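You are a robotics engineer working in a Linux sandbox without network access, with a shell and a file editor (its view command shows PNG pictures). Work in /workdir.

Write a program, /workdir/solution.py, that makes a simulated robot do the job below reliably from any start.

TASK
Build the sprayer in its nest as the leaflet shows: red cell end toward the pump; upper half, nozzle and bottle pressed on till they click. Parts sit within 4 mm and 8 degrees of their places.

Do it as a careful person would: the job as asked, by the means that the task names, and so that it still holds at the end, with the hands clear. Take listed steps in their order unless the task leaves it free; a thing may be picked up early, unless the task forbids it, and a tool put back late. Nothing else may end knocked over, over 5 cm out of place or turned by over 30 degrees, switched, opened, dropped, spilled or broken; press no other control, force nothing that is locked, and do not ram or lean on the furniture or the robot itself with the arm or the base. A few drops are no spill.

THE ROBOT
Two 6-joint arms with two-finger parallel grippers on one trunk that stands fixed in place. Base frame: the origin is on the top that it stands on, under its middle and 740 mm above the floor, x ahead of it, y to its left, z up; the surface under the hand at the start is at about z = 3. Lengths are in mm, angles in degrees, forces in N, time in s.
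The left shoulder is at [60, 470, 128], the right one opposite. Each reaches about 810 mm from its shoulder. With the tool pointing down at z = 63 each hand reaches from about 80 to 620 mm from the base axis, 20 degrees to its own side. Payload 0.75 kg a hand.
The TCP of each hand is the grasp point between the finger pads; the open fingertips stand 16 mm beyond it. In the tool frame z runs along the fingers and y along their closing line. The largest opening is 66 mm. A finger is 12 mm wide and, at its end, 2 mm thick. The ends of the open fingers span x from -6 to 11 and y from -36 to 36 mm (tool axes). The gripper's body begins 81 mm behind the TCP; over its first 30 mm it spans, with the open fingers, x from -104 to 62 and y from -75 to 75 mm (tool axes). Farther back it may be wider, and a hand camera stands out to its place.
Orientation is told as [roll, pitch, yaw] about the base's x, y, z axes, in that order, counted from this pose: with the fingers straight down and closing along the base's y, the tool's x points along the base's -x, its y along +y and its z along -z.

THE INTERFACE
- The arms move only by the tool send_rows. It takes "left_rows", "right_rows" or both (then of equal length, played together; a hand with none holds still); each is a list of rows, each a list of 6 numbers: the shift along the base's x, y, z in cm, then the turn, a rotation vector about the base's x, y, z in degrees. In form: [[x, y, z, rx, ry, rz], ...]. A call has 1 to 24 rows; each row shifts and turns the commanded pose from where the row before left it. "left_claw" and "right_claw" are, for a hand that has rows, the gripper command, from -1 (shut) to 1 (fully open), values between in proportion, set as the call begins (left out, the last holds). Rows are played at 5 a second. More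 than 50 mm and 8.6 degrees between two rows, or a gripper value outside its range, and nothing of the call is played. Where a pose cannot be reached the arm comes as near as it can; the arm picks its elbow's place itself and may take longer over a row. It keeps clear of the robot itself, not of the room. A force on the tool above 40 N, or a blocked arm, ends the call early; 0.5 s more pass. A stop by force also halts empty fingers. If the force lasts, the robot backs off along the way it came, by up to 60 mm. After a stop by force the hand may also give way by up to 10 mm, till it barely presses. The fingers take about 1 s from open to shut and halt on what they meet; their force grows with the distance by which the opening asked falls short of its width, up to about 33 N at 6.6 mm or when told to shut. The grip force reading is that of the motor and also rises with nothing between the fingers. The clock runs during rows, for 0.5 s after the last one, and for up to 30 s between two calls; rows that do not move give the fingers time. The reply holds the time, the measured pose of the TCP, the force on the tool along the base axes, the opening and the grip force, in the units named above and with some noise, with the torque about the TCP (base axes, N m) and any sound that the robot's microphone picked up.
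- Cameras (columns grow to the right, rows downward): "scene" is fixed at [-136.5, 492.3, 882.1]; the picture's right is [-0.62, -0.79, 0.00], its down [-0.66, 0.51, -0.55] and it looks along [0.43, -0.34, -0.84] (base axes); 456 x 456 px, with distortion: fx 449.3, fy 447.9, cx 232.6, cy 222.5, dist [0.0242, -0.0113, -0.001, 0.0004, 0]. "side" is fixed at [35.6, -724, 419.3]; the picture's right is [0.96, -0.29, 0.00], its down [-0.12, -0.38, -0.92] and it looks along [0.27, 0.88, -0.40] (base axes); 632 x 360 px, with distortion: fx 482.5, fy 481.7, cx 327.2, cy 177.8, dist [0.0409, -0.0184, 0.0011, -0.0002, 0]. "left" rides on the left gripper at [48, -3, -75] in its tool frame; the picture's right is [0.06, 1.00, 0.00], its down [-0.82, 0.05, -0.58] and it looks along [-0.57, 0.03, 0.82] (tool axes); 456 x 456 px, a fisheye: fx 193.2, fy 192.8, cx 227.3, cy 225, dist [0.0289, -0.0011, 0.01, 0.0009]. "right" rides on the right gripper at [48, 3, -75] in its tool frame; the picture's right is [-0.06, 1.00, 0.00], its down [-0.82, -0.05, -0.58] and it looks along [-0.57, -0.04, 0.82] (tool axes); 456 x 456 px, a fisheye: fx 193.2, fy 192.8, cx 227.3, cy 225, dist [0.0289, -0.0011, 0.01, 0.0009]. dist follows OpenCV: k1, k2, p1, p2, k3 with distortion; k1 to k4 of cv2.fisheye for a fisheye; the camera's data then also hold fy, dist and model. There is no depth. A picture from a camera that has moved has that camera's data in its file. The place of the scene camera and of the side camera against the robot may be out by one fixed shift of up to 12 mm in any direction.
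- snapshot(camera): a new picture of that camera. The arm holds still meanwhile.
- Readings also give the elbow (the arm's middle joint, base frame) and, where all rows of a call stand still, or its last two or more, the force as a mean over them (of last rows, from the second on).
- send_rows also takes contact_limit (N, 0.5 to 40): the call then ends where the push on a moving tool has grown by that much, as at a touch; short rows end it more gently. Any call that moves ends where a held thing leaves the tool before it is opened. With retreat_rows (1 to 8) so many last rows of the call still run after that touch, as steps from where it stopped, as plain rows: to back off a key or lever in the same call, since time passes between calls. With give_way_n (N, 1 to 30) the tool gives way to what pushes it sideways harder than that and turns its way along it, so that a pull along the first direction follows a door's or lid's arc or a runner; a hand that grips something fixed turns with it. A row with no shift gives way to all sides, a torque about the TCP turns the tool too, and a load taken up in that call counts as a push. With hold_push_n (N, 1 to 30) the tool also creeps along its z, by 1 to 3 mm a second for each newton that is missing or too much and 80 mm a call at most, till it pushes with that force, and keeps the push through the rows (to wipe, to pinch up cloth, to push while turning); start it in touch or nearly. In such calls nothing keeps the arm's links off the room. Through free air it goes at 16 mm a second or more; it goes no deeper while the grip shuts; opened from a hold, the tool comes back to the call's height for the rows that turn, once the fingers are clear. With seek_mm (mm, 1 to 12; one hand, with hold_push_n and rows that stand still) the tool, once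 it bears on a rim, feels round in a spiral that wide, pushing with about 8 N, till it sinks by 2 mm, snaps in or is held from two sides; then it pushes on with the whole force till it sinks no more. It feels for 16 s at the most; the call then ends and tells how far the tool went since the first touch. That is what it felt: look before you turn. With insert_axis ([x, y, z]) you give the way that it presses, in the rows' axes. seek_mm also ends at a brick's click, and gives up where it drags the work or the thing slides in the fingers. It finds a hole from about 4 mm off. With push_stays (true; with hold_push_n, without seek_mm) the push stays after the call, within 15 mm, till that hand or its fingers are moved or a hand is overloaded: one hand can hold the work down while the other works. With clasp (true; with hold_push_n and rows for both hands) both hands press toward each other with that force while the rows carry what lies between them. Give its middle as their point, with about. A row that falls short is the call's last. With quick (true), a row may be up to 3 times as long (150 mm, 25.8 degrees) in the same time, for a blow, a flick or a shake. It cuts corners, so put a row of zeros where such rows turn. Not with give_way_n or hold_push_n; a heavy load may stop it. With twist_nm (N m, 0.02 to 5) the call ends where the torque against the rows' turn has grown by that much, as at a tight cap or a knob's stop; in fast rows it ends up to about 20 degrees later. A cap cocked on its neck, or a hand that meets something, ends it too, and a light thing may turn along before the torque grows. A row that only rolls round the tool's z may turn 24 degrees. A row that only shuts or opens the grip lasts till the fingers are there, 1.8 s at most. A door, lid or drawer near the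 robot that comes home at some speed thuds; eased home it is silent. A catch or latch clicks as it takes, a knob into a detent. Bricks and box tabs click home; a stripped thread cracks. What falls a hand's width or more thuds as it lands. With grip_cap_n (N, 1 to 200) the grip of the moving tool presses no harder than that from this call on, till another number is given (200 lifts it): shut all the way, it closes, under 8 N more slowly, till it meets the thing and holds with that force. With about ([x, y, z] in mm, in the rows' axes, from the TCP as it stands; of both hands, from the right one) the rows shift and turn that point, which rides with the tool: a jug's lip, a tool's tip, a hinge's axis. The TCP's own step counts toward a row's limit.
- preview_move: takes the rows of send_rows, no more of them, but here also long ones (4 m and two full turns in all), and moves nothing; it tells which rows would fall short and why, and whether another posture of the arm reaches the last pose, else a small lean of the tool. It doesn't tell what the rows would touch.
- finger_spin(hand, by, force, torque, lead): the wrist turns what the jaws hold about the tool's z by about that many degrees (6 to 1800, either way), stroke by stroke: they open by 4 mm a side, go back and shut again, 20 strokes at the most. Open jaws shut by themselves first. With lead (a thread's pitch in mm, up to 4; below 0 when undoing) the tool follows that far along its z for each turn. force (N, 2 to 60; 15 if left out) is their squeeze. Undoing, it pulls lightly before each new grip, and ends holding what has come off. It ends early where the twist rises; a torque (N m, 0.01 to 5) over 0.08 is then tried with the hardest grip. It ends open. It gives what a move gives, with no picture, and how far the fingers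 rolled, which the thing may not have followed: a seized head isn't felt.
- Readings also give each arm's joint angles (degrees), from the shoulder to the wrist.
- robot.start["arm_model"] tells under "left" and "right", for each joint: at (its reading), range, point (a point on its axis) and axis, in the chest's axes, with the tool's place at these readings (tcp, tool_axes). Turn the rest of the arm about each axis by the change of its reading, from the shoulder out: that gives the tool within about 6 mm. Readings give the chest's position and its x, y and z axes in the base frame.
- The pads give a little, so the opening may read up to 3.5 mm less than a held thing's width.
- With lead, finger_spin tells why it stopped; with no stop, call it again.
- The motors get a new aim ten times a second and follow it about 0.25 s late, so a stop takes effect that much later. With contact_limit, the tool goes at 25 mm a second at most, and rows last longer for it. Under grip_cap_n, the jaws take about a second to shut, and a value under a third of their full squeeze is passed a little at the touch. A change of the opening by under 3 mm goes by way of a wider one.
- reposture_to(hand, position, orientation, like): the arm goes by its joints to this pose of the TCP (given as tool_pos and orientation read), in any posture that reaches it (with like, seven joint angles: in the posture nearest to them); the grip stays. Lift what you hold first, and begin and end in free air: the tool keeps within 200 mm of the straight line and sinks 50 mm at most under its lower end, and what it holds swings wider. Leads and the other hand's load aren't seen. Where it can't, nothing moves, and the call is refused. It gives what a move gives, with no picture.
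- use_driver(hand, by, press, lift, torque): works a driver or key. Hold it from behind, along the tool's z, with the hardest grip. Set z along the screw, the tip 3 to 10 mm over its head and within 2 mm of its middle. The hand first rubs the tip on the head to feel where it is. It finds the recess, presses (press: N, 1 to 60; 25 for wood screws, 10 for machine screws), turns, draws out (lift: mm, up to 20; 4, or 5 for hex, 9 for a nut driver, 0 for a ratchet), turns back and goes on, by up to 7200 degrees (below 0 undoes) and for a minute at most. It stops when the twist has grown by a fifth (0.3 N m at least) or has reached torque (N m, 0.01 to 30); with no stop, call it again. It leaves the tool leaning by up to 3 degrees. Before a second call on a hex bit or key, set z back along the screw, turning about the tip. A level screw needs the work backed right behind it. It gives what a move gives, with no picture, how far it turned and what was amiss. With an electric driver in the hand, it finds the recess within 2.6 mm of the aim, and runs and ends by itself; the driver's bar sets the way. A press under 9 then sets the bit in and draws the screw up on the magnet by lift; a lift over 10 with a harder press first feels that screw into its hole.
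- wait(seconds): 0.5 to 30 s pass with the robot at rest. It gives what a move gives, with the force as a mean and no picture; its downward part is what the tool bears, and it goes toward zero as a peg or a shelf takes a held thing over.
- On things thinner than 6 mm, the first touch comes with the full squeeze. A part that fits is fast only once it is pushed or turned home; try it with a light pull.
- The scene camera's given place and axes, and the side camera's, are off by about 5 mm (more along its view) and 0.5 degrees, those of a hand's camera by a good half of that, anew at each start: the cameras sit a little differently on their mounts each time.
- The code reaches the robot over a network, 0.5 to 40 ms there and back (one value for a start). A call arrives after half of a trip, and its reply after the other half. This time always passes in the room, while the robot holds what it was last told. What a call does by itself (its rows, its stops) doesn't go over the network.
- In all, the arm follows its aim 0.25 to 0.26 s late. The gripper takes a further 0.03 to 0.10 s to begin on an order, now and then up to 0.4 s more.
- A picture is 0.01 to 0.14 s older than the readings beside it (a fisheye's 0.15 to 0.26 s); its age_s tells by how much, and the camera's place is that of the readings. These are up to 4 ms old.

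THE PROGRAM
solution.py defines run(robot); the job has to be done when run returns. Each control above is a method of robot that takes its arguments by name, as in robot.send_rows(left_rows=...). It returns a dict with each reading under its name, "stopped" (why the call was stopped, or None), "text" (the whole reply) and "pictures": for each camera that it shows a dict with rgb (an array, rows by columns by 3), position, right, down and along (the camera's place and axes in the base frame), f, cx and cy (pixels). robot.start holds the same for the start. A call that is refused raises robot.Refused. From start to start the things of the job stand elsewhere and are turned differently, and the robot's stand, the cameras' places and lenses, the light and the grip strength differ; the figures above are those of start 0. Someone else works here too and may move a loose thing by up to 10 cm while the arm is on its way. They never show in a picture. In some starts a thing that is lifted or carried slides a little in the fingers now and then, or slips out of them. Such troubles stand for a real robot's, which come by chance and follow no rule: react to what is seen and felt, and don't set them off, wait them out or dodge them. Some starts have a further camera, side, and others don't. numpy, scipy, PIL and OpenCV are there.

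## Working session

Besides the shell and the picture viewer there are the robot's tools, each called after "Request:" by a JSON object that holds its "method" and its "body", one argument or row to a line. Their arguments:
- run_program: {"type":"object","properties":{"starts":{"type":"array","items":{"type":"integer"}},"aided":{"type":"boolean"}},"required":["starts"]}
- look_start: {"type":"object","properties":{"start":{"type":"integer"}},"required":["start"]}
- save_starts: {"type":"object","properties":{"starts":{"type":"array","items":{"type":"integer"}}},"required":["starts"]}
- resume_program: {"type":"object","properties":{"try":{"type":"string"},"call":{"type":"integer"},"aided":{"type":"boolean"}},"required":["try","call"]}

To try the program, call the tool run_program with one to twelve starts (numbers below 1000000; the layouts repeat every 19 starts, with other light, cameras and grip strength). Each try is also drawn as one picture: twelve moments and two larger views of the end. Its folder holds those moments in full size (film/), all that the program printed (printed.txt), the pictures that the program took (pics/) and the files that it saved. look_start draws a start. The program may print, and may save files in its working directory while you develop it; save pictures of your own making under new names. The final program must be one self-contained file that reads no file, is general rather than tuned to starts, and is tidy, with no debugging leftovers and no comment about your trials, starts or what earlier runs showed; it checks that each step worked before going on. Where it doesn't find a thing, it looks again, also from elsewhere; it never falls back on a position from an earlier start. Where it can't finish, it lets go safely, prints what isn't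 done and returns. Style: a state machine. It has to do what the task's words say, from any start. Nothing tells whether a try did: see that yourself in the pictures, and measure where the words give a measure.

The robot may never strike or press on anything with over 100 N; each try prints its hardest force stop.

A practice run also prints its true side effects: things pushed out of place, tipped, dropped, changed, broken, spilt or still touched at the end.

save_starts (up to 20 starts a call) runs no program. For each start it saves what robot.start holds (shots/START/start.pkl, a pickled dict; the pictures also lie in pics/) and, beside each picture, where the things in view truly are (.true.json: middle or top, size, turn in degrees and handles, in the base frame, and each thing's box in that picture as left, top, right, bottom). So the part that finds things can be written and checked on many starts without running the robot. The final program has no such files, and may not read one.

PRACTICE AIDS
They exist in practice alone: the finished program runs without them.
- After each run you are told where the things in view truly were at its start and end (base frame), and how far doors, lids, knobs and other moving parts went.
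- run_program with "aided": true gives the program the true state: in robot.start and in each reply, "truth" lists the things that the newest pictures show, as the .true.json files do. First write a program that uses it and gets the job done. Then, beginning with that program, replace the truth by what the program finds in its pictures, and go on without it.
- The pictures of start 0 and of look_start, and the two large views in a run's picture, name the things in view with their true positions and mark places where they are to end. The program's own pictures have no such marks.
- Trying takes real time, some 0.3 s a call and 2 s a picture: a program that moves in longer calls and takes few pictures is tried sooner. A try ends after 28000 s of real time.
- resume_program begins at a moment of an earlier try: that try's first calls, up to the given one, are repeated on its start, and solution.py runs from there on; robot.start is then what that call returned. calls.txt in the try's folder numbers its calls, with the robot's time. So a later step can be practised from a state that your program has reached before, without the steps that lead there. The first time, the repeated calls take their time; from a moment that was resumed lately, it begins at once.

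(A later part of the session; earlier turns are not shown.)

```bash
cd /workdir; cat src/d_arm.py src/e_parts.py
```

```text
# ---------------------------------------------------------------- the arms

class Trouble(Exception):
    """A step did not go as it should."""


class Arm:
    """One arm: its kinematics, the errors of its readings, and moves that allow for its joints' friction."""

    JOINTS = [0, 1, 3, 4, 5, 6]
    DRIFT = np.array([1.2, 1.2, 1.2, 0.4, 0.4, 0.4])

    def __init__(self, robot, side, world):
        self.robot, self.side, self.world = robot, side, world
        start, model = robot.start, robot.start['arm_model'][side]
        chest = np.array(start['chest position']).round()
        self.zero = np.array(model['at'])[self.JOINTS]
        self.range = np.array(model['range'])[self.JOINTS]
        self.pivots = np.array(model['point'])[self.JOINTS] + chest
        self.axes = unit(np.array(model['axis'])[self.JOINTS])
        u, _, v = np.linalg.svd(np.array(model['tool_axes']).T)
        self.rest = frame(np.array(model['tcp']) + chest)
        self.rest[:3, :3] = u @ v
        self.q, self.aim, self.sag = self.zero.copy(), self.zero.copy(), np.zeros(6)
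        self.error = np.zeros(12)
        self.slot = world.enlist(np.r_[np.full(6, 1.3), self.DRIFT])
        world.arms.append(self)
        self.fingers = world.add(side + ' fingers', None)
        world.suppose(self.fingers, np.eye(4), np.zeros(6), self)
        self.opening, self.held, self.grip, self.hold = None, None, None, None
        self.take(start)
        self.told_mount = inv(self.chain(self.q)[0]) @ View(start['pictures'][side]).told
        self.mount = self.told_mount

    @property
    def friction(self):
        """By how many degrees each joint trails its command; the shoulder's friction grows with the reach."""
        reach = norm(self.chain(self.q)[0][:2, 3] - self.pivots[0, :2])
        return np.array([0.15, 0.15 + 0.00135 * reach, 0.31, 0.16, 0.16, 0.15])

    def chain(self, q):
        """The tool's pose at these joint angles, and its change per degree of each joint."""
        link, pivots, axes = np.eye(4), [], []
        for pivot, axis, angle in zip(self.pivots, self.axes, q - self.zero):
            pivots.append(carry(link, pivot))
            axes.append(link[:3, :3] @ axis)
            joint = frame(turn=axis * angle)
            joint[:3, 3] = pivot - joint[:3, :3] @ pivot
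            link = link @ joint
        tool = link @ self.rest
        return tool, np.c_[np.cross(axes, tool[:3, 3] - pivots) * RAD, axes].T

    def solve(self, tool, q):
        """Joint angles near q that give this pose by the readings, or None."""
        weight = np.array([1, 1, 1, 3, 3, 3.0])
        for _ in range(30):
            now, slope = self.chain(q)
            miss, slope = gap(tool, now) * weight, slope * weight[:, None]
            if norm(miss) < 0.005:
                return q
            step = np.linalg.solve(slope.T @ slope + 0.002 * np.eye(6), slope.T @ miss)
            q = q + step * min(1, 25 / np.abs(step).max())
        return None

    def posture(self, tool, margin=0.0):
        """Joint angles, well inside the arm's reach and clear of the stand, that truly put the tool at this pose, or None."""
        tool = moved(tool, -self.error[6:])
        out, now = tool[:3, 3] - 200 * tool[:3, 2] - self.pivots[1], self.rest[:3, 3] - self.pivots[1]
        if out[0] < 10 and abs(out[1]) > 410 and out[1] * self.pivots[0, 1] < 0:
            return None
        q = self.zero.copy()
        q[0] += (math.atan2(out[1], out[0]) - math.atan2(now[1], now[0])) / RAD * self.axes[0, 2]
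        now, slope = self.chain(q)
        q[5] += gap(tool, now)[3:] @ slope[3:, 5]
        q = self.solve(tool, q)
        if q is None:
            return None
        q = (q - self.error[:6] + 180) % 360 - 180
        low = np.maximum(self.range[:, 0] + 3, [-180, -180, 19, -100, 15, -180]) + margin * np.array([1, 1, 3.5, 1, 1, 1])
        high = np.minimum(self.range[:, 1] - 3, [180, 180, 180, 100, 180, 180]) - margin
        return q if (q > low).all() and (q < high).all() else None

    def pose(self, q=None):
        """Where the tool truly is, now or at other readings."""
        return moved(self.chain((self.q if q is None else q) + self.error[:6])[0], self.error[6:])

    def error_map(self):
        return np.c_[self.chain(self.q + self.error[:6])[1], np.eye(6)]

    def state(self):
        return self.error

    def restore(self, state, change):
        self.error = state + change

    def arrive(self, q):
        """Take a new reading of the posture; what was known of the local error fades with the way gone."""
        way, self.q = gap(self.chain(q)[0], self.chain(self.q)[0]), q
        keep = math.exp(-(norm(way[:3]) + 2 * norm(way[3:])) / 200)
        local, cov = self.slot[6:], self.world.cov
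        self.error = self.error * np.repeat([1, keep], 6)
        cov[local] *= keep
        cov[:, local] *= keep
        cov[local, local] += self.DRIFT ** 2 * (1 - keep ** 2)

    def take(self, reply):
        """Take in a reply; the readings of the joints and of the tool's pose make up for each other's rounding."""
        tool = frame(reply[self.side + '_tool_pos'])
        tool[:3, :3] = Rotation.from_euler('xyz', reply[self.side + '_orientation'], degrees=True).as_matrix()
        q = np.array(reply[self.side + '_joint angles'])[self.JOINTS]
        rough, slope = self.chain(q)
        self.arrive(q + np.linalg.solve(slope.T @ slope + 1.5 * np.eye(6), slope.T @ gap(tool @ DOWN, rough)))
        self.force = np.array(reply.get(self.side + '_mean force', reply[self.side + '_wrist_force']))
        self.world.listen(reply)
        opening = reply[self.side + '_opening']
        if self.opening is None or abs(opening - self.opening) > 0.3:
            self.opening, self.fingers.shape = opening, finger_shape(opening)

    def snap(self):
        reply = self.robot.snapshot(camera=self.side)
        self.world.listen(reply)
        view = View(reply['pictures'][self.side])
        q = self.solve(view.told @ inv(self.told_mount), self.q)
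        self.arrive(self.q if q is None else q)
        local = self.slot[6:]
        self.world.cov[local, local] += (self.DRIFT * 0.25) ** 2
        view.pose = self.pose() @ self.mount
        return view

    def sync(self):
        """Make the commanded pose a known one: where the tool is now."""
        tool = self.chain(self.q)[0]
        turn = Rotation.from_matrix((tool @ DOWN)[:3, :3]).as_euler('xyz', degrees=True)
        self.aim = self.q.copy()
        self.take(self.robot.reposture_to(hand=self.side, position=tool[:3, 3].tolist(), orientation=turn.tolist(),
                                          like=np.insert(self.q, 2, 0).tolist()))

    def play(self, aims, still=0, opening=None):
        """Command these joint angles one after the other, then stand still for some rows."""
        aims = [self.aim] + [q for a, b in zip([self.aim] + aims, aims) for q in self.ramp(a, b)]
        poses = [self.chain(q)[0] for q in aims]
        rows = [(gap(b, a) * [0.1, 0.1, 0.1, 1, 1, 1]).tolist() for a, b in zip(poses, poses[1:])] + [[0.0] * 6] * still
        claw = {} if opening is None else {self.side + '_claw': float(np.clip(opening / 33 - 1, -1, 1))}
        for first in range(0, len(rows), 24):
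            reply = self.robot.send_rows(**{self.side + '_rows': rows[first:first + 24]}, **claw)
            self.take(reply)
            if reply['stopped'] or 'out of reach' in reply['text']:
                dbg('CUT', self.side, reply['stopped'], [l for l in reply['text'].split('\n') if 'reach' in l])  #DEV
                self.sync()
                if not reply['stopped']:
                    self.play([aims[max(np.argmin(norm(np.array(aims) - self.q)) - 2, 0)]], 2)
                raise Trouble('the %s arm was stopped: %s' % (self.side, reply['stopped'] or 'out of reach'))
        self.aim = aims[-1]

    def line(self, start, goal, stride=35.0):
        """Joint angles on the way from one posture to another, with the tool on a straight line."""
        first = self.chain(start)[0]
        way = self.chain(goal)[0][:3, 3] - first[:3, 3]
        count = math.ceil(max(norm(way) / stride, np.abs(goal - start).max() / (stride / 5), 1))
        path = []
        for share in np.arange(1, count + 1) / count:
            q = start + (goal - start) * share
            tool = self.chain(q)[0]
            tool[:3, 3] = first[:3, 3] + way * share
            straight = self.solve(tool, q)
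            path.append(q if straight is None else straight)
        return path

    def follow(self, path, still=0, learn=0.6, opening=None):
        """Lead the joints along a path, each one ahead by its friction; learn their sag from what is left."""
        aims, slack, friction = [], self.aim - self.q - self.sag, self.friction
        for before, q in zip([self.q] + path, path):
            slack = np.where(np.abs(q - before) > 0.02, friction * np.sign(q - before), slack)
            aims.append(q + self.sag + slack)
        self.play(aims, still, opening)
        self.sag = self.sag + learn * np.clip(path[-1] - self.q, -2, 2)

    def ramp(self, start, end):
        """Joint aims from one to another, in steps that fit in a row."""
        way = gap(self.chain(end)[0], self.chain(start)[0])
        count = math.ceil(max(norm(way[:3]) / 46, norm(way[3:]) / 8, 1))
        return [start + (end - start) * share for share in np.arange(1, count + 1) / count]

    def trim(self, tool, weight):
        """One small move toward a pose, made with those joints alone that are worth breaking loose."""
        slope = self.error_map()[:, :6] * weight[:, None]
        miss = gap(tool, self.pose()) * weight
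        best = None
        for choice in range(1, 64):
            loose = (choice >> np.arange(6)) & 1 > 0
            step = np.zeros(6)
            step[loose] = np.linalg.lstsq(slope[:, loose], miss, rcond=None)[0]
            cost = np.sum((miss - slope @ step) ** 2) + np.sum((0.1 * slope[:, loose]) ** 2)
            if best is None or cost < best[0]:
                best = cost, loose, step
        _, loose, step = best
        goal = self.q + step
        self.play([np.where(loose, goal + self.sag + self.friction * np.sign(step), self.aim)], 1)
        self.sag = self.sag + 0.35 * np.clip(goal - self.q, -0.8, 0.8) * loose

    def settle(self, tool, within, weight=(1, 1, 0.3, 0.4, 0.4, 0.4), tries=10):
        """Trim until the tool is this near to a pose, or bears on something."""
        weight = np.array(weight)
        for i in range(tries):
            if norm(gap(tool, self.pose()) * weight) < within * (1 + i / tries) or self.force[2] > 12:
                break
            self.trim(tool, weight)
        dbg('   settle', i, gap(tool, self.pose()).round(1))  #DEV

    def go(self, tool, stride=35.0, still=0, **options):
        goal = self.posture(tool)
        if goal is None:
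            raise Trouble('a pose is out of the %s arm\'s reach' % self.side)
        self.follow(self.line(self.q, goal, stride), still, **options)

    def sweep(self, height):
        """The step that lifts the tool by this much along the arc about the shoulder."""
        arc = self.error_map()[:, 1]
        return arc / arc[2] * height

    def touch_down(self, depth, force):
        """Lower the tool by the shoulder alone, so that no other joint strays, till it bears with this force."""
        start, idle = self.pose()[2, 3], self.force[2]
        aim = self.aim.copy()
        aim[1] = max(aim[1], self.q[1] + self.sag[1] + 0.35)
        while start - self.pose()[2, 3] < depth:
            before, aim = self.pose()[2, 3], aim + [0, 0.27, 0, 0, 0, 0]
            self.play([aim], 2)
            lag = (aim - self.q - self.sag)[1] - self.friction[1]
            if before - self.pose()[2, 3] < 0.4 and (self.force[2] - max(idle, 1) > force and lag > 0.1 or lag > 0.15 * force):
                break
        dbg('   touch', round(start - self.pose()[2, 3], 1), 'F', round(idle, 1), self.force[2], 'lag', (aim - self.q - self.sag)[1].round(1))  #DEV

    def ease(self, still=1, opening=None):
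        """Stop pressing."""
        slack = np.clip(self.aim - self.q - self.sag, -0.6 * self.friction, 0.6 * self.friction)
        self.play([self.q + self.sag + slack], still, opening)


# ---------------------------------------------------------------- the parts, their grips and their places

class Grip:
    """Where the pads meet a part, in its own frame. With yaw 0 they close along its y; the hand may lean about that."""

    LEANS = (0, 10, -10, 20, -20, 30, -30, 38, -38, 45, -45)

    def __init__(self, point, width, yaw=0.0, bite=4.0, room=9.0, cost=0.0, leans=LEANS, flips=(0, 180)):
        self.point, self.width, self.yaw, self.bite, self.room = np.array(point), width, yaw, bite, room
        self.cost, self.leans, self.flips = cost, leans, flips

    def tools(self):
        """Each pose of the tool that makes this grip, with how awkward it is."""
        for flip in self.flips:
            for lean in self.leans:
                yield (frame(self.point, (0, 0, self.yaw)) @ spin(y=lean) @ spin(z=flip) @ DOWN
                       @ frame((-3, 0, self.bite - 15.4)), self.cost + abs(lean) / 10)


def handle_grips(height):
    grips = [Grip((x, 9.5 - 0.05 * x, height), 15, -3, room=10, cost=0.5 + abs(x + 84) / 30) for x in (-84, -108)]
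    grips += [Grip((x, 70.6 - 0.056 * x, height), 35, -3.2, room=9, cost=abs(x + 66) / 30) for x in (-66, -88, -110)]
    return grips + [Grip((-142.3, 40, height), 14.5, 90, room=10, cost=3.5)]


def crest(view, pose, blocked, tint, stations, radius):
    """A tint along some lines on the side of a round body that faces the camera."""
    eye = carry(inv(pose), view.pose[:3, 3])
    angles = math.atan2(eye[2], eye[1]) + np.arange(-42, 43, 14) * RAD
    points = [[[x, radius * math.cos(angle), radius * math.sin(angle)] for x in stations] for angle in angles]
    return view.sample(tint, carry(pose, points), blocked)


def red_end(view, pose, blocked):
    level = np.median(crest(view, pose, blocked, 'blue', (-19, -8, 3, 18, 21), 7), 0)
    return (level[:3].min() - level[3:].max()) / 0.5


def black_ring(view, pose, blocked):
    """A narrow dark ring on an even white head, behind an even motor."""
    x = np.arange(-24, 28, 0.5)
    level = np.log(crest(view, pose, blocked, 'white', x, 12.5) + 0.05)
    motor, head, ring, cap = [level[:, among] for among in (x < -4, (x > 5) & (x < 17), abs(x - 21) < 2.5, x > 23)]
    uneven = np.abs(motor[:, 8:] + motor[:, :-8] - 2 * motor[:, 4:-4]).max() + head.std(1).max()
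    return np.median(np.minimum(head.mean(1), cap.max(1)) - ring.min(1)) / (0.16 + 3 * uneven)


def roughness(view, pose, blocked, height):
    lines = [[[x, y, height] for y in np.arange(-90, 45, 3.0)] for x in (-14, -7, 0, 7, 14)]
    steps = np.abs(np.diff(np.log(view.sample('white', carry(pose, lines), blocked) + 0.05)))
    steps = steps[np.isfinite(steps)]
    return np.percentile(steps, 60) if len(steps) > 60 else np.nan


def ribs(view, pose, blocked):
    return roughness(view, pose, blocked, -8) / 0.022


def smooth_back(view, pose, blocked):
    return 0.022 / (roughness(view, pose, blocked, 17) + 1e-3)


class Part:
    """What is known of a part beforehand.

    seat: its pose in the lower half's frame; free: how far back from there it is clear of everything;
    drop: how far above it is let go; entry: the way it is pushed on; stock: its pose on the tray, in the nest's frame;
    ledge: a shift from its seat to level ground beside its groove, and how much higher it stands there;
    rest: how it lies on a level surface; axis: the axis that it is round about;
    mark: a test, passed above 1, that tells it and its direction from what has the same outline.
    """

    def __init__(self, name, shape, seat, grips, free, rest, drop=0.0, entry=None, stock=None, ledge=None, axis=None,
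                 mark=None):
        self.name, self.shape, self.seat, self.grips, self.free, self.rest = name, shape, seat, grips, free, rest
        self.drop, self.entry, self.stock, self.ledge, self.axis, self.mark = drop, entry, stock, ledge, axis, mark


def lying(height, *turn):
    return frame((0, 0, height), turn or (0, 0, 0))


def rod_grips(width, bite, shift):
    return [Grip((x, 0, 0), width, bite=bite, room=room, cost=abs(x) / shift + (9 - room) / 5)
            for x in (0, shift, -shift) for room in (9, 4)]


HOUSING_IN_NEST = frame((58.2, -0.2, 27.5))
PARTS = {part.name: part for part in [
    Part('lower half', LOWER, frame(), handle_grips(-6.5), 20, lying(20.5, 0, -2.45, 0), mark=ribs),
    Part('cell', CELL, frame((-98.8, 80.3, -5)), rod_grips(14.3, 3.5, 9), 12, lying(7.2), drop=7, axis=0, mark=red_end),
    Part('pump', PUMP, frame((0, 12, 0), (0, 0, -90)), rod_grips(24, 4, 12), 13, lying(12), drop=5, axis=0,
         mark=black_ring),
    Part('collar', COLLAR, frame((-26.7, -57.9, 0)), [Grip((0, 0, 7), 22.6, 90, room=6)], 10, lying(13.2), axis=0,
         stock=frame((-55, -241.7, 20)), ledge=((4.5, 0, 0), 2.6)),
    Part('muzzle plate', MUZZLE, frame((0, -95, 0)), [Grip((0, 0, 11), 4.9, bite=4.5, room=7)], 10, lying(17),
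         stock=frame((109.8, -277.7, 23.3)), ledge=((0, 4.5, 0), 1.85)),
    Part('switch panel', PANEL, frame((0, 94.5, 0)), [Grip((0, 0, 11), 6, bite=4.5, room=7)], 10, lying(17),
         stock=frame((109.9, -204.3, 23.3)), ledge=((0, 13, 0), -2.5)),
    Part('upper half', UPPER, frame(), handle_grips(7), 12, lying(0), mark=smooth_back),
    Part('nozzle', NOZZLE, frame((0, -107.5, 0)), [Grip((0, -1, 0), 17.5, 90, bite=1.2, room=7, leans=(-17,), flips=(180,))],
         19, lying(8.5), entry=np.array([0, 1, 0]), axis=1, stock=frame((48.9, -307.5, 15.3))),
    Part('bottle', BOTTLE, frame((-73, -57.9, 0)), [Grip((-5, 0, 0), 36, bite=6)], 23, lying(18),
         entry=np.array([1, 0, 0]), axis=0, stock=frame((-46.1, -302.8, 24.3))),
]}
PRESS_POINTS = [(-38, 38, 13.4), (0, -55, 19.6), (0, 70, 19.6), (-110, 78, 13.4), (-5, 10, 19.6)]
BODY = [(x, side * y) for x, y in ((62, 35), (25, 75), (0, 25), (-30, 75), (-67, 57), (-104, 40)) for side in (-1, 0, 1)]
HAND = np.vstack([[(x, y, z) for x, y in BODY for z in (-81, -111)], box(-40, 40, -40, 40, -220, -220)])
```

```bash
cd /workdir; cat src/f_cell.py; cat dev/devlog.py
```

```text
# ---------------------------------------------------------------- the workplace: looking, travelling, gripping

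class Bench:
    """Both arms and what is known of the things on the table."""

    CRUISE, WALL, STAND = 95, 392, 55
    OUTLOOKS = [(0, 10), (-140, -50), (-160, -190), (20, -190), (20, -400), (-140, -330), (110, -90), (-130, 130), (-70, 280),
                (80, 250), (220, 300), (200, 440), (-70, 430), (-200, 280), (60, -540), (-120, -500)]
    NEAR_STAND = [(90, 0), (30, -150), (30, 150), (40, -300), (40, 300)]

    def __init__(self, robot):
        self.robot, self.world = robot, World()
        self.arms = [Arm(robot, side, self.world) for side in ('left', 'right')]
        self.nest = self.world.add('nest', NEST_AND_TRAY)
        self.things = {name: self.world.add(name, part.shape) for name, part in PARTS.items()}
        for name, thing in self.things.items():
            thing.part, thing.bite, thing.tried = PARTS[name], 0.0, []
            if thing.part.axis is not None:
                thing.freedom[3 + thing.part.axis] = 0
        self.lower, self.upper = self.things['lower half'], self.things['upper half']
        self.things['cell'].bed, self.lower.least = self.lower, 0.12
        self.seated, self.leaflet_end = [], 180

    # ---- seeing

    def calibrate(self, arm, view):
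        """Find where the camera sits against the fingers."""
        best, fingers = (0.7, None), arm.fingers
        for start in np.vstack([np.zeros(3), 8 * np.eye(3), -8 * np.eye(3), box(-6, 6, -6, 6, -7, 7)]):
            self.world.suppose(fingers, frame(start), (3, 3, 4, 0.2, 0.2, 0.2), arm)
            best = max(best, (self.world.fit(view, arm, [fingers])[fingers][0], fingers.own), key=lambda option: option[0])
            if best[0] > 0.92:
                break
        if best[1] is not None:
            arm.mount = inv(best[1]) @ arm.mount
        self.world.suppose(fingers, np.eye(4), np.zeros(6), arm)
        view.pose = arm.pose() @ arm.mount
        return best[1] is not None

    def orient(self, arm, view, enough=0.8):
        """Find the nest afresh in a picture, and with it how far the arm's readings are out."""
        view.pose = arm.pose() @ arm.mount
        merit, pose = view.spot(self.nest.shape, frame(), self.blocker(view, [arm.fingers]), (-6, 7), 1)[0]
        memo, hints, known = self.world.memo(), {self.nest: inv(view.pose) @ pose}, self.nest.known
        if not known:
            self.world.suppose(self.nest, frame(pose[:3, 3]), (40, 40, 0, 0, 0, 1))
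        self.world.cov[arm.slot[:6], arm.slot[:6]] += 1
        found, visible = self.world.fit(view, arm, [self.nest], hints)[self.nest]
        dbg('   orient', arm.side, round(merit, 2), round(found, 2), round(visible, 2), self.nest.own[:2, 3])  #DEV
        if found > enough and visible > 0.15:
            return True
        self.world.recall(memo)
        self.nest.known = known
        return False

    def study(self, arm, view, *things):
        """Fit these things and the fixed ones to a picture; give those that it bears out, with their scores."""
        anchors = [self.nest] + [self.lower] * (self.lower in self.seated)
        fitted = [thing for thing in dict.fromkeys(anchors + list(things)) if thing.known]
        memo = self.world.memo()
        scores = self.world.fit(view, arm, fitted)
        if scores[self.nest][0] < 0.55 and scores[self.nest][1] > 0.22:
            self.world.recall(memo)
            self.orient(arm, view)
            memo, scores = self.world.memo(), self.world.fit(view, arm, fitted)
        for thing in fitted[1:]:
            if scores[thing][0] > (0.75 if thing in things else 0.62) or thing not in things and scores[thing][1] < 0.25:
                continue
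            before, best, enough = memo, self.world.memo(), max(scores[thing][0] + 0.15, 0.6)
            for swing in (0, 6, -6, 12, -12, 19, -19, 26, -26, 34, -34):
                if swing and (not thing.holder or scores[thing][0] > 0.6):
                    break
                self.world.recall(before)
                if thing.holder:
                    self.world.loosen(thing, np.full(6, 3 if thing in (self.lower, self.upper) else 1))
                    self.world.hinge(thing, swing, 6)
                else:
                    self.world.loosen(thing, (5, 5, 4, 6, 6, 7) if thing in things else np.full(6, 3))
                wide, again = self.world.memo(), self.world.fit(view, arm, fitted)
                if again[thing][0] > enough:
                    dbg('   widened', thing.name, swing, np.round(scores[thing], 2), np.round(again[thing], 2))  #DEV
                    memo, best, scores, enough = wide, self.world.memo(), again, again[thing][0]
            self.world.recall(best)
        dbg('   look', len(self.robot.log) - 1, arm.side[0], ' '.join('%s %.2f/%.2f' % (t.name, *scores[t]) for t in fitted if scores[t][1]))  #DEV
        self.robot.note(view)  #DEV
        seen = [thing for thing in fitted if scores[thing][0] > 0.45]
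        if any(scores[thing][1] and thing not in seen for thing in fitted):
            self.world.recall(memo)
            self.world.fit(view, arm, seen)
        return {thing: scores[thing][0] for thing in seen if thing not in things or not self.mark(view, thing) < 0.3}

    def mark(self, view, thing):
        """How clearly a part shows what tells it from others and end from end; nan where that is hidden."""
        if thing.part.mark is None or thing.holder or thing in self.seated:
            return np.nan
        return thing.part.mark(view, thing.pose, self.blocker(view, [arm.fingers for arm in self.arms]))

    def look(self, arm, *things):
        return self.study(arm, arm.snap(), *things)

    def blocker(self, view, things):
        """A test for which points in space are hidden by these things or by the leaflet, or lie off the table."""
        def blocked(points):
            x, y, _ = carry(inv(self.nest.own), points).T
            hidden = ((x > 175) & (y < self.leaflet_end - 20) & (y > -410) | (x > self.WALL + 25)) & self.nest.known
            for thing in things:
                back = inv(thing.pose)
                hidden |= (thing.shape.pierced(carry(back, view.pose[:3, 3]), carry(back, points), 1.5) < 1).any(1)
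            return hidden
        return blocked

    def others(self, thing):
        return [other for other in self.things.values() if other.known and other is not thing and not other.holder]

    def relief(self, points, bodies):
        """The height of the highest of some (shape, pose) bodies, or of the table, under each point."""
        points = points * [1, 1, 0]
        eye, height = points.mean(0) + [0, 0, 1e4], np.zeros(len(points))
        for shape, pose in bodies:
            back = inv(pose)
            height = np.maximum(height, 1e4 * (1 - shape.pierced(carry(back, eye), carry(back, points)).min(1)))
        return height

    def recognise(self, arm, view, thing, anywhere=False):
        """Try the likely poses of a part in a picture. If none holds, gives the best place for a closer look."""
        part, eye = thing.part, view.pose[:3, 3]
        blocked = self.blocker(view, [arm.fingers] + [other for other in self.others(thing) if not anywhere])
        heights = (3, 34) if anywhere and thing is self.upper else (3,)
        guesses = [(*guess, height) for height in heights for guess in view.spot(part.shape, raised(part.rest, height), blocked)]
        lead, last = None, thing.own
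        for merit, pose, height in sorted(guesses, key=lambda guess: -guess[0])[:6]:
            if merit < 0.42:
                break
            lift = max(np.median(self.relief(carry(pose, part.shape.points), [(self.nest.shape, self.nest.own)])) - height, -3)
            pose = moved(pose, (eye - pose[:3, 3]) * lift / (eye[2] - pose[2, 3]))
            doubt = (8, 8, 1.5, 1, 1, 4) if thing in (self.lower, self.upper) else (4, 4, 4, 5, 5, 6)
            doubt = np.maximum(doubt, 5 * anywhere)
            for flip in (0, 180) if part.axis is not None else (0,):
                memo = self.world.memo()
                self.world.suppose(thing, moved(pose, (0, 0, 0, 0, 0, flip)), doubt)
                found, visible = self.world.fit(view, arm, [thing])[thing]
                mark = self.mark(view, thing) if part.mark else 2
                dbg('   guess', len(self.robot.log) - 1, thing.name, '%.2f' % merit, thing.own[:3, 3].round(), round(heading(thing.own)), '%.2f/%.2f mark %.1f' % (found, visible, mark))  #DEV
                if found > 0.65 and visible > 0.6 and mark > 1 and norm(thing.own[:3, 3] - eye) < 1.35 * eye[2]:
                    self.bound_leaflet(thing)
                    return None
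                if lead is None and found > 0.6 and not mark < 0.4:
                    lead = carry(thing.own, part.shape.points.mean(0))
                self.world.recall(memo)
        thing.known, thing.own = False, last
        return lead

    def bound_leaflet(self, thing):
        """The leaflet's stand cannot reach to where a housing half lies."""
        x, y, _ = carry(inv(self.nest.own) @ thing.pose, thing.shape.points).T
        if thing in (self.lower, self.upper) and y.min() > 0:
            self.leaflet_end = (y[x > 205] + 10).min(initial=self.leaflet_end)

    def search(self, thing):
        """Look for a part where it was last seen, then all over the table, then once more from other angles.

        Gives the arm that saw it, or None.
        """
        last = carry(thing.own, thing.shape.points.mean(0))
        places = sorted((carry(self.nest.own, (x, y, 0)) for x, y in self.OUTLOOKS), key=lambda place: norm(place - last))
        places += [np.array([x, y, 0.0]) for x, y in self.NEAR_STAND]
        for distance, turn in ((220, 0), (190, 50)):
            queue, followed = [last] + places, []
            while queue:
                place = queue.pop(0)
                close = thing not in (self.lower, self.upper) and any(place is lead for lead in followed)
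                arm, view = self.peer(place, 150 if close else distance, turn)
                if arm is None:
                    continue
                self.study(arm, view)
                for other in [other for other in self.things.values() if not other.known and other is not thing]:
                    if other not in self.seated:
                        self.recognise(arm, view, other)
                lead = self.recognise(arm, view, thing)
                if not thing.known and (turn or place is last):
                    lead = self.recognise(arm, view, thing, anywhere=True)
                if thing.known:
                    return arm
                if lead is not None and len(followed) < 6 and all(norm(lead - old) > 30 for old in followed):
                    followed.append(lead)
                    queue.insert(0, lead)
        return None

    # ---- travelling

    def intrusion(self, points):
        """How deep points lie in the room of the leaflet behind the nest, of the wall, or of the robot's stand."""
        x, y, z = carry(inv(self.nest.own), points).T
        depth = np.min([x - 145 - 0.5 * z, self.leaflet_end - y, y + 430, 290 - z], 0)
        depth = np.maximum(depth, 3 * (points[:, 0] - self.nest.own[0, 3] - self.WALL)) * self.nest.known
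        depth = np.maximum(depth, 5 * (np.where(z < 75, 65, 40) - np.hypot(points[:, 0].clip(0), points[:, 1])))
        for arm in self.arms:
            depth = np.maximum(depth, np.minimum(95 - norm(points[:, :2] - arm.pivots[0, :2]), 190 - z))
        return max(depth.max(), 0)

    def cramped(self, tool, load=None):
        """How far the hand, and what it carries, would reach into room that is better left alone."""
        hand = carry(tool, HAND)
        points = hand if load is None else np.vstack([hand, carry(tool @ load.own, load.shape.points[::7])])
        return max(self.intrusion(points), 3 * (48 - hand[:, 2].min()))

    def above(self, arm, tool, height):
        """The posture over a pose at a height, drawn in toward the shoulder as far as the reach demands."""
        tool = raised(tool, max(height - tool[2, 3], 0))
        inward = np.r_[unit(arm.pivots[0, :2] - tool[:2, 3]), 0]
        for draw in range(0, 120, 8):
            q = arm.posture(moved(tool, inward * draw))
            if q is not None:
                return q
        return arm.posture(tool) if height <= tool[2, 3] else None

    def hover(self, arm, tool, stride, **options):
        """Go straight to a pose in free air, or as near to it as the reach allows."""
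        goal = self.above(arm, tool, 0)
        arm.follow(arm.line(arm.q, arm.q if goal is None else goal, stride), **options)

    def travel(self, arm, tool, opening=None, alone=True):
        """Go to a pose, or as nearly over it as the reach allows, by way of a safe height."""
        goal = self.above(arm, tool, 0)
        if goal is None:
            raise Trouble('a pose is out of the %s arm\'s reach' % arm.side)
        way, stops = gap(tool, arm.pose()), [arm.q, goal]
        if norm(way[:2]) > 25 or np.abs(goal - arm.q).max() > 15:
            if alone:
                self.make_way(arm)
            ends = [self.above(arm, end, self.CRUISE) for end in (arm.pose(), tool)]
            first, last = [stop if end is None else end for stop, end in zip(stops, ends)]
            stops = [arm.q, first, *self.detour(arm, first, last), last, goal]
        path = [q for a, b in zip(stops, stops[1:]) if b is goal or np.abs(a - b).max() > 0.3 for q in arm.line(a, b)]
        arm.follow(path, still=2, opening=opening)

    def detour(self, arm, first, last):
        """Postures to pass through, if the straight way is cramped."""
        def worst(*stops):
            return max(self.cramped(arm.chain(q)[0], arm.held) for a, b in zip(stops, stops[1:]) for q in arm.line(a, b, 60))

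        def shifted(q, step):
            tool = moved(arm.chain(q)[0], step)
            return arm.solve(tool, q) if arm.posture(tool) is not None else None
        best, enough = (worst(first, last), []), max(worst(first, first), worst(last, last)) + 3
        middle = arm.line(first, last)
        for step in ((0, 0, 90), (-70, 0, 40), (0, 70, 70), (-70, 70, 50), (70, 0, 70), (0, -70, 70), (-130, 0, 50)):
            for stops in ([middle[len(middle) // 2]], [first, last], [first], [last]):
                if best[0] <= enough:
                    return best[1]
                stops = [shifted(q, np.array(step)) for q in stops]
                if all(q is not None for q in stops):
                    best = min(best, (worst(first, *stops, last), stops), key=lambda option: option[0])
        if best[0] > enough: dbg('   CRAMPED WAY', best[0], enough)  #DEV
        return min(best, (worst(first, self.home(arm), last), [self.home(arm)]), key=lambda option: option[0])[1]

    def home(self, arm):
        return arm.posture(frame((250, 0.8 * arm.pivots[0, 1], 170)) @ DOWN)

    def send_home(self, arm):
        first = self.above(arm, arm.pose(), 130)
        first, last = arm.q if first is None else first, self.home(arm)
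        stops = [arm.q, first, *self.detour(arm, first, last), last]
        arm.follow([q for a, b in zip(stops, stops[1:]) for q in arm.line(a, b)])

    def mate(self, arm):
        return self.arms[arm is self.arms[0]]

    def make_way(self, arm):
        """Send the other arm to its own side."""
        other = self.mate(arm)
        if abs(other.pose()[1, 3]) < 0.6 * abs(other.pivots[0, 1]) or other.pose()[2, 3] < 130:
            self.send_home(other)

    def outlook(self, arm, point, distance, slant, lean, turn=0.0):
        """The tool pose that has the camera look at a point from its shoulder's side, or None if it can't be taken."""
        out = point[:2] - arm.pivots[0, :2]
        bearing = frame((*point[:2], 10), (0, 0, math.atan2(out[1], out[0]) / RAD + turn))
        tool = bearing @ spin(y=-lean) @ DOWN
        tool[:3, 3] = carry(bearing @ spin(y=-slant), (0, 0, distance)) - tool[:3, :3] @ arm.mount[:3, 3]
        return tool if tool[2, 3] > 70 and self.cramped(tool) < 5 and arm.posture(tool, 3) is not None else None

    def peer(self, point, distance, turn=0.0, wanted=0.0):
        """The arm that can look at a point on the table from most nearly the wanted slant, and its picture."""
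        options = [(abs(slant - wanted) + norm(point[:2] - arm.pivots[0, :2]) / 30, arm, slant)
                   for arm in self.arms for slant in (0, 10, -10, 22, 30, 40, 50)]
        for _, arm, slant in sorted(options, key=lambda option: option[0]):
            tool = self.outlook(arm, point, distance, slant, max(slant - 8, 0), turn)
            if tool is not None:
                self.travel(arm, tool, opening=66)
                return arm, arm.snap()
        return None, None

    def survey(self, point, turn, *things, slant=0.0):
        """Look at some things round a point from above; give those that the picture bears out."""
        arm, view = self.peer(point, 190 - slant, turn, slant)
        return self.study(arm, view, *things) if arm else {}

    def post_lookout(self, arm, housing):
        """Bring the other arm to where it sees the housing from beside this one, and give it; None if it can't."""
        other = self.mate(arm)
        point = carry(housing, (-30, 60 * np.sign(other.pivots[0, 1]), 0))
        for slant, distance in ((32, 210), (38, 230), (45, 250), (50, 300)):
            tool = self.outlook(other, point, distance, slant, slant)
            if tool is not None:
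                mine, theirs = [carry(pose, np.vstack([HAND, box(0, 0, -40, 40, 16, 16)])) for pose in (arm.pose(), tool)]
                across = unit((mine.mean(0) - theirs.mean(0)) * [1, 1, 0])
                if (mine @ across).min() - (theirs @ across).max() > 20:
                    self.travel(other, tool, opening=66, alone=False)
                    return other
        return None

    # ---- gripping

    def stubbed(self, thing, pose, grip, hold):
        """How deep the open fingers would go into the table or into what lies beside a part."""
        half = grip.width / 2
        fingers = [[x, side * y, z] for side in (-1, 1) for z, xs, thick in ((15.4, (-2, 3, 8), 2.6), (0, (-8, 1, 11), 9.3))
                   for x in xs for y in (half + 1.5, half + grip.room, half + grip.room + thick)]
        fingers = carry(pose @ hold, fingers)
        bodies = [(other.shape, other.pose) for other in self.others(thing) + [self.nest] if other not in self.seated]
        return max((self.relief(fingers, bodies) + 1 - fingers[:, 2]).max(), 0)

    def plan(self, thing, start, target):
        """The least awkward way to take a thing from a pose to another: its cost, and the arm, the grip, the tool's pose
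        in the thing's frame and how far round a round thing the hand comes. Ways like those that have failed cost more.
        """
        part, best = thing.part, (12, None)
        rolls = [(np.eye(4), 0)] + [(frame(turn=np.eye(3)[part.axis] * angle), 4) for angle in (20, -20) if part.axis is not None]
        options = [(cost + extra, grip, hold, roll) for grip in part.grips for hold, cost in grip.tools() for roll, extra in rolls]
        back = np.zeros(3) if part.entry is None else -part.entry * part.free
        beside = [target @ frame(part.ledge[0])] if part.ledge else []
        for cost, grip, hold, roll in sorted(options, key=lambda option: option[0]):
            if cost < best[0]:
                cost += (self.cramped(start @ roll @ hold) + self.cramped(target @ hold)) / 4
            if cost < best[0]:
                cost += min(self.stubbed(thing, start @ roll, grip, hold), 8)
            approaches = raised(start @ roll, 20), raised(target @ frame(back), part.free)
            for arm in self.arms if cost < best[0] else ():
                postures = [arm.posture(pose @ hold, 3) for pose in (start @ roll, target, *beside)]
                if all(q is not None for q in postures) and all(arm.posture(pose @ hold, 1) is not None for pose in approaches):
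                    total = cost + sum(max(50 - q[2], 0) / 20 + max(q[2] - 132, 0) / 5 + abs(q[5]) / 1000 for q in postures[:2])
                    total += max(46 - min(q[2] for q in postures[1:]), 0) / 2 * (part.entry is None)
                    total += sum(2 for q in postures[:2] for old in thing.tried if np.abs(q - old).max() < 8)
                    best = min(best, (total, (arm, grip, hold, roll)), key=lambda option: option[0])
        if best[1] and start is thing.own: dbg('   plan', thing.name, round(best[0], 1), best[1][0].side, best[1][1].point, best[1][1].room, 'lean', round(math.acos(min(1, -(start @ best[1][2])[2, 2])) / RAD), 'roll', gap(best[1][3], np.eye(4))[3:].sum().round())  #DEV
        return best

    def pinch(self, thing, arm, grip, hold, roll):
        """Close the fingers on a thing, looking at it on the way down."""
        def over(back):
            return thing.pose @ hold @ frame((0, 0, thing.bite - back))

        def sight():
            if thing not in self.look(arm, thing):
                thing.known = False
                raise Trouble('the %s is not where it was' % thing.name)
        top = thing.shape.points[:, 2].max() - grip.point[2] + grip.bite
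        thing.own = thing.own @ roll
        thing.tried.append(arm.posture(thing.pose @ hold))
        self.travel(arm, over(top + 30), opening=grip.width + 2 * grip.room)
        self.world.loosen(thing, (2, 2, 0.3, 0.3, 0.3, 2))
        sight()
        arm.go(over(top + 4), 15, still=2)
        sight()
        arm.settle(over(top + 4), 1.2)
        arm.go(over(0), 6, still=1, learn=0.3)
        arm.settle(over(0), 0.9, (0.7, 0.7, 1, 0.3, 0.3, 0.3), 5)
        arm.ease(9, opening=0)
        own = inv(arm.pose()) @ thing.pose
        dbg('   gripped', thing.name, arm.opening, gap(own, inv(hold)).round(1))  #DEV
        if not grip.width - 4 < arm.opening < grip.width + 1.8:
            thing.bite = np.clip(thing.bite + (1 if arm.opening < grip.width else -1), -1.5, 1.5)
            arm.play([], 6, opening=grip.width + 2 * grip.room)
            raise Trouble('the fingers did not close on the %s' % thing.name)
        own[1, 3] -= carry(own, grip.point)[1]
        self.world.suppose(thing, own, (1.5, 1.5, 1.5, 2, 2, 2), arm)
        arm.held, arm.grip, arm.hold = thing, grip, inv(own)
        thing.tried.pop()

    def watch(self, arm, lookout=None):
        """See how the held part lies in the fingers, with the hand's own camera or with the other one."""
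        self.world.loosen(arm.held, (0.4, 0.4, 0.4, 1, 1, 0.7) if lookout else np.full(6, 0.3))
        self.world.hinge(arm.held, 0, 1)
        if arm.opening < arm.grip.width - 4.2 or arm.held not in self.look(lookout or arm, arm.held):
            raise Trouble('the %s does not lie in the fingers as it should' % arm.held.name)
        if self.dangles(arm):
            raise Trouble('the %s has swung in the fingers' % arm.held.name)

    def dangles(self, arm):
        """Whether the held part has swung so far between the pads that it has to be taken afresh."""
        swing = gap(inv(arm.held.own), arm.hold)[3:] * arm.held.freedom[3:]
        return not (arm.held.part.drop or arm.held.part.ledge) and norm(swing) > 14

    def carriage(self, arm):
        """The tool's pose in the held part's frame when that is put down; a dangling part rights itself as it lands."""
        return arm.hold if self.dangles(arm) else inv(arm.held.own)

    def poke(self, point, force, first):
        """Bear with shut fingertips on a point, given in the lower half's frame. Gives the arm; None if neither reaches."""
        holds = [frame(point, (0, 0, yaw)) @ DOWN @ frame((-3, 0, -15.4)) for yaw in (0, 45, -45, 90, -90)]
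        for hold in holds:
            for arm in (first, self.mate(first)):
                tool = self.lower.pose @ hold
                if arm.posture(tool, 5) is not None and not self.cramped(tool):
                    self.travel(arm, raised(tool, 25), opening=0)
                    arm.play([], 4)
                    self.jostle()
                    self.look(arm)
                    tool = self.lower.pose @ hold
                    arm.go(moved(tool, arm.sweep(9)), 8, still=2)
                    arm.settle(moved(tool, arm.sweep(8)), 1.2)
                    arm.touch_down(18, force)
                    return arm
        return None

    def jostle(self, slide=1.0):
        """Allow for the housing having slid in the nest at a touch."""
        self.world.loosen(self.lower, (slide, slide, 0.1, 0.1, 0.1, 0.5))

    def let_go(self, arm, room=4.0):
        """Stop pressing, open the fingers a little and draw the hand back."""
        if arm.held and not arm.held.part.drop:
            arm.ease()
        if arm.held:
            self.world.suppose(arm.held, arm.held.pose, (1.5, 1.5, 2, 2, 2, 2))
        arm.held = None
        arm.play([], 7, opening=arm.opening + 1 + 2 * room)
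        self.hover(arm, arm.pose() @ frame((0, 0, -12)), 5, learn=0)
        self.hover(arm, arm.pose() @ frame((0, 0, -25)), 15, still=4, opening=66)

import pickle, os, time, glob, sys, traceback
np.set_printoptions(precision=2, suppress=True, linewidth=200)
DBG = [None]
def dbg(*a):
    if DBG[0] is None: print(*a)
    elif DBG[0]: print(*a, file=DBG[0]); DBG[0].flush()
class Log:
    def __init__(s, robot):
        s._r = robot; s.start = robot.start; s.Refused = robot.Refused; s.log = [('start', {}, s._strip(robot.start))]; s.marks = {}; s.cps = {}
    def _strip(s, r):
        r = dict(r); r['pictures'] = {c: dict(p) for c, p in r.get('pictures', {}).items()}; return r
    def __getattr__(s, name):
        def f(**kw):
            r = getattr(s._r, name)(**kw); s.log.append((name, kw, s._strip(r))); return r
        return f
    def note(s, view): s.marks[len(s.log) - 1] = (view.marks, view.pose.copy())
    def truth(s, name=None):
        T = {}
        for l in s.log:
            for t in (l[2] or {}).get('truth', []): T[t['name']] = t
        return T if name is None else T.get(TRUE[name])
    def rel(s, name):
        x = s.truth(name)
        return '' if not x else ('T %s %s %s %s' % (x['centre'], x['yaw'], x['tilt'], x['foot_top_z'])).replace('.0', '')
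    def save(s):
        pickle.dump(s.log, open('log.pkl', 'wb')); pickle.dump(s.marks, open('marks.pkl', 'wb')); pickle.dump(s.cps, open('cps.pkl', 'wb'))
TRUE = {'lower half': 'lower housing half', 'upper half': 'upper housing half', 'cell': 'purple battery cell', 'pump': 'sprayer pump', 'collar': 'flanged bottle collar', 'muzzle plate': 'muzzle plate', 'switch panel': 'black-keyed switch panel', 'nozzle': 'spray nozzle', 'bottle': 'sprayer bottle'}
ARMKEYS = ('q', 'aim', 'sag', 'error', 'mount', 'told_mount', 'opening', 'force', 'hold')
def _enc(b, v):
    if isinstance(v, Thing): return ('T', v.name)
    if isinstance(v, Arm): return ('A', v.side)
    if isinstance(v, list): return ('L', [_enc(b, x) for x in v])
    if isinstance(v, dict): return ('D', [(_enc(b, k), _enc(b, x)) for k, x in v.items()])
    return ('V', v.copy() if isinstance(v, np.ndarray) else v)
def _dec(b, e):
    k, v = e
    if k == 'T': return next(t for t in b.world.things if t.name == v)
    if k == 'A': return next(a for a in b.arms if a.side == v)
    if k == 'L': return [_dec(b, x) for x in v]
    if k == 'D': return {_dec(b, p): _dec(b, q) for p, q in v}
    return v
def checkpoint(b, tag):
    if not hasattr(b.robot, 'cps'): return
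    b.robot.cps[len(b.robot.log) - 1] = dict(tag=tag, cov=b.world.cov.copy(), clicks=b.world.clicks,
        things=[_enc(b, {k: v for k, v in t.__dict__.items() if k not in ('shape', 'part', 'slot')}) for t in b.world.things], closed=b.lower.shape is CLOSED,
        job=_enc(b, {k: v for k, v in b.__dict__.items() if k not in ('robot', 'world', 'arms', 'things')}),
        arms=[({k: getattr(a, k) for k in ARMKEYS}, a.held and (a.held.name, dict(a.grip.__dict__))) for a in b.arms])
def restore(b, d):
    b.world.cov = d['cov'].copy(); b.world.clicks = d['clicks']; b.__dict__.update(_dec(b, d['job']))
    for t, e in zip(b.world.things, d['things']): t.__dict__.update(_dec(b, e))
    b.lower.shape = CLOSED if d['closed'] else LOWER
    for a, (v, held) in zip(b.arms, d['arms']):
        a.__dict__.update(v); a.fingers.shape = finger_shape(a.opening)
        if held: a.held = b.things[held[0]]; a.grip = Grip((0, 0, 0), 1); a.grip.__dict__.update(held[1]); a.grip.point = np.array(a.grip.point); a.hold = inv(a.held.own) if a.hold is None else a.hold
    return getattr(b, d['tag'])
def true_pose(name, x):
    c = np.array(x['centre'], float); yaw = x['yaw']
    if 'half' in name: return frame((c[0], c[1], 20.6 if 'lower' in name else 0), (0, 0, yaw + 90)) @ frame((58.5, 0, 0)) @ spin(y=-2.45 if 'lower' in name else 0)
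    if name == 'cell': return frame(c, (0, 0, yaw + 90))
    if name == 'pump': return frame(c, (0, 0, yaw)) @ frame((-17, 0, 0))
RESUME = None
def run(robot):
    robot = Log(robot); DBG[0] = open('dbg.txt', 'w'); t0 = time.time(); c0 = time.process_time()
    try:
        state = None
        if RESUME:
            d = glob.glob('/workdir/runs/' + RESUME[0])[0]; now = robot.start; old = pickle.load(open(d + '/log.pkl', 'rb')); robot.start = old[0][2]
            robot.log = old[:RESUME[1] + 1]; job = Job(robot); state = restore(job, pickle.load(open(d + '/cps.pkl', 'rb'))[RESUME[1]])
        else: job = Job(robot)
        (experiment(job) if 'experiment' in globals() else job.run(state))
    except Exception:
        dbg(traceback.format_exc()); print(traceback.format_exc()[-300:])
    finally:
        dbg('END calls', len(robot.log), 'real', round(time.time() - t0), 'cpu', round(time.process_time() - c0)); robot.save()
```

```bash
cd /workdir; cat dev/taps.py; python dev/taps.py "04[89]_*" 2>&1 | tail -120
```

```text
import pickle,re,glob,sys,numpy as np,math
N={'collar':('flanged bottle collar',(-26.7+1.2,-57.9)),'muzzle plate':('muzzle plate',(0,-99)),'switch panel':('black-keyed switch panel',(0,95))}
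rows={k:[] for k in N}
for d in sorted(glob.glob('/workdir/runs/'+sys.argv[1])):
    L=pickle.load(open(d+'/log.pkl','rb')); lines=open(d+'/dbg.txt').read().split('\n'); call=0; first=True
    for i,l in enumerate(lines):
        m=re.match(r'   look (\d+)',l)
        if m: call=int(m[1])
        if l.startswith('STATE slot'): n=0
        if l.startswith('   felt'):
            m=re.match(r'   offset (.*?) \[(.*?)\]',lines[i+1]); name=m[1]; off=[float(x) for x in m[2].split()]
            T={t['name']:t for t in L[call][2].get('truth',[])}
            if N[name][0] not in T or 'lower housing half' not in T: continue
            h=T['lower housing half']; a=math.radians(h['yaw']+90); R=np.array([[math.cos(a),-math.sin(a)],[math.sin(a),math.cos(a)]])
            rel=R.T@(np.array(T[N[name][0]]['centre'][:2])-h['centre'][:2])-[58.5,0]-N[name][1]
            rows[name].append((n,float(l.split()[1]),off[0],off[1],off[2],rel[0],rel[1],T[N[name][0]]['centre'][2])); n+=1
np.set_printoptions(precision=1,suppress=True,linewidth=150)
for k,r in rows.items():
    r=np.array(r); down=r[:,7]<28.5; ax=0 if k=='collar' else 1
    print(k,len(r),'first tap in:',down[r[:,0]==0].mean().round(2),'felt in',np.percentile(r[down,1],[5,50,95]),'felt out',np.percentile(r[~down,1],[5,50,95]))
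    print(' in : est',r[down,2:5].mean(0),r[down,2:5].std(0),'true',r[down,5:7].mean(0),r[down,5:7].std(0))
    print(' out: est across',np.sort(r[~down,2+ax])); print('      true across',r[~down,5+ax][np.argsort(r[~down,2+ax])]-r[down,5+ax].mean()); print('      true along ',r[~down,6-ax][np.argsort(r[~down,2+ax])]-r[down,6-ax].mean());print('      est z      ',r[~down,4][np.argsort(r[~down,2+ax])])
collar 37 first tap in: 0.77 felt in [-4.7 -0.4  0.4] felt out [-0.2  2.7  5.3]
 in : est [0.  0.1 0.4] [0.3 0.4 0.4] true [ 0.2 -0.1] [0.5 0.5]
 out: est across [-2.  -1.9 -1.2 -1.   1.4  1.4  1.5  2.1  2.6  2.9]
      true across [-3.2 -2.2 -1.2 -0.1  1.8 -0.2  0.8 -1.1  2.8  1.8]
      true along  [ 0.   0.5  0.  -1.4  1.   0.4  0.4 -2.4  0.6  0.4]
      est z       [3.4 3.5 3.5 2.3 3.7 4.  3.5 7.  2.6 3.2]
muzzle plate 41 first tap in: 0.5 felt in [-0.2  0.   0.2] felt out [0.4 2.  3. ]
 in : est [-0.3 -0.3  1.5] [0.4 0.7 0.8] true [ 0.8 -0.1] [0.7 0.6]
 out: est across [-3.4 -1.6 -0.2  0.3  0.3  0.5  0.7  0.8  1.1  1.4  1.4  1.5  1.6  2.1  2.1  2.1  2.4  2.4  3.   3.1  3.3  3.3  3.4]
      true across [-2.9  0.1 -0.9  1.1  0.1  1.1  0.1  0.1  1.1  1.1  1.1  1.1  2.1  2.1  2.1  2.1  3.1  3.1  3.1  4.1  4.1  3.1  4.1]
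      true along  [-0.3 -0.  -0.1 -0.  -1.3 -1.   0.9  0.9 -1.  -0.  -0.  -1.  -0.   0.7 -0.  -1.   0.7 -1.   0.  -1.   0.  -1.  -1. ]
      est z       [3.8 3.5 2.2 3.  2.4 4.3 2.8 3.6 4.3 3.4 3.  2.9 3.1 4.  3.7 4.5 2.6 4.6 3.1 3.8 3.1 3.  4.9]
switch panel 31 first tap in: 0.62 felt in [-2.8  0.4  0.6] felt out [0.4 2.5 3.8]
 in : est [ 0.  -0.2 -0.4] [0.9 0.8 1.3] true [ 0.9 -0.5] [0.6 2.6]
 out: est across [-2.8 -2.6 -2.4 -2.4 -1.6 -0.4 -0.4 -0.2 -0.1 -0.   0.2  1.2  3.4]
      true across [-3.5 -3.5 -2.5 -2.5 -3.5 -0.5 -0.5  0.5  0.5 -1.5 -0.6  0.4  2.4]
      true along  [ 0.2 -0.4  0.6 -0.4  1.2 -0.4  0.6  0.6 -0.4 -0.4  3.3  6.3  4.3]
      est z       [ 2.1  3.  -0.5  2.6  1.6  1.3  5.9  2.6  4.2  0.6  3.1  7.3  5.7]
```

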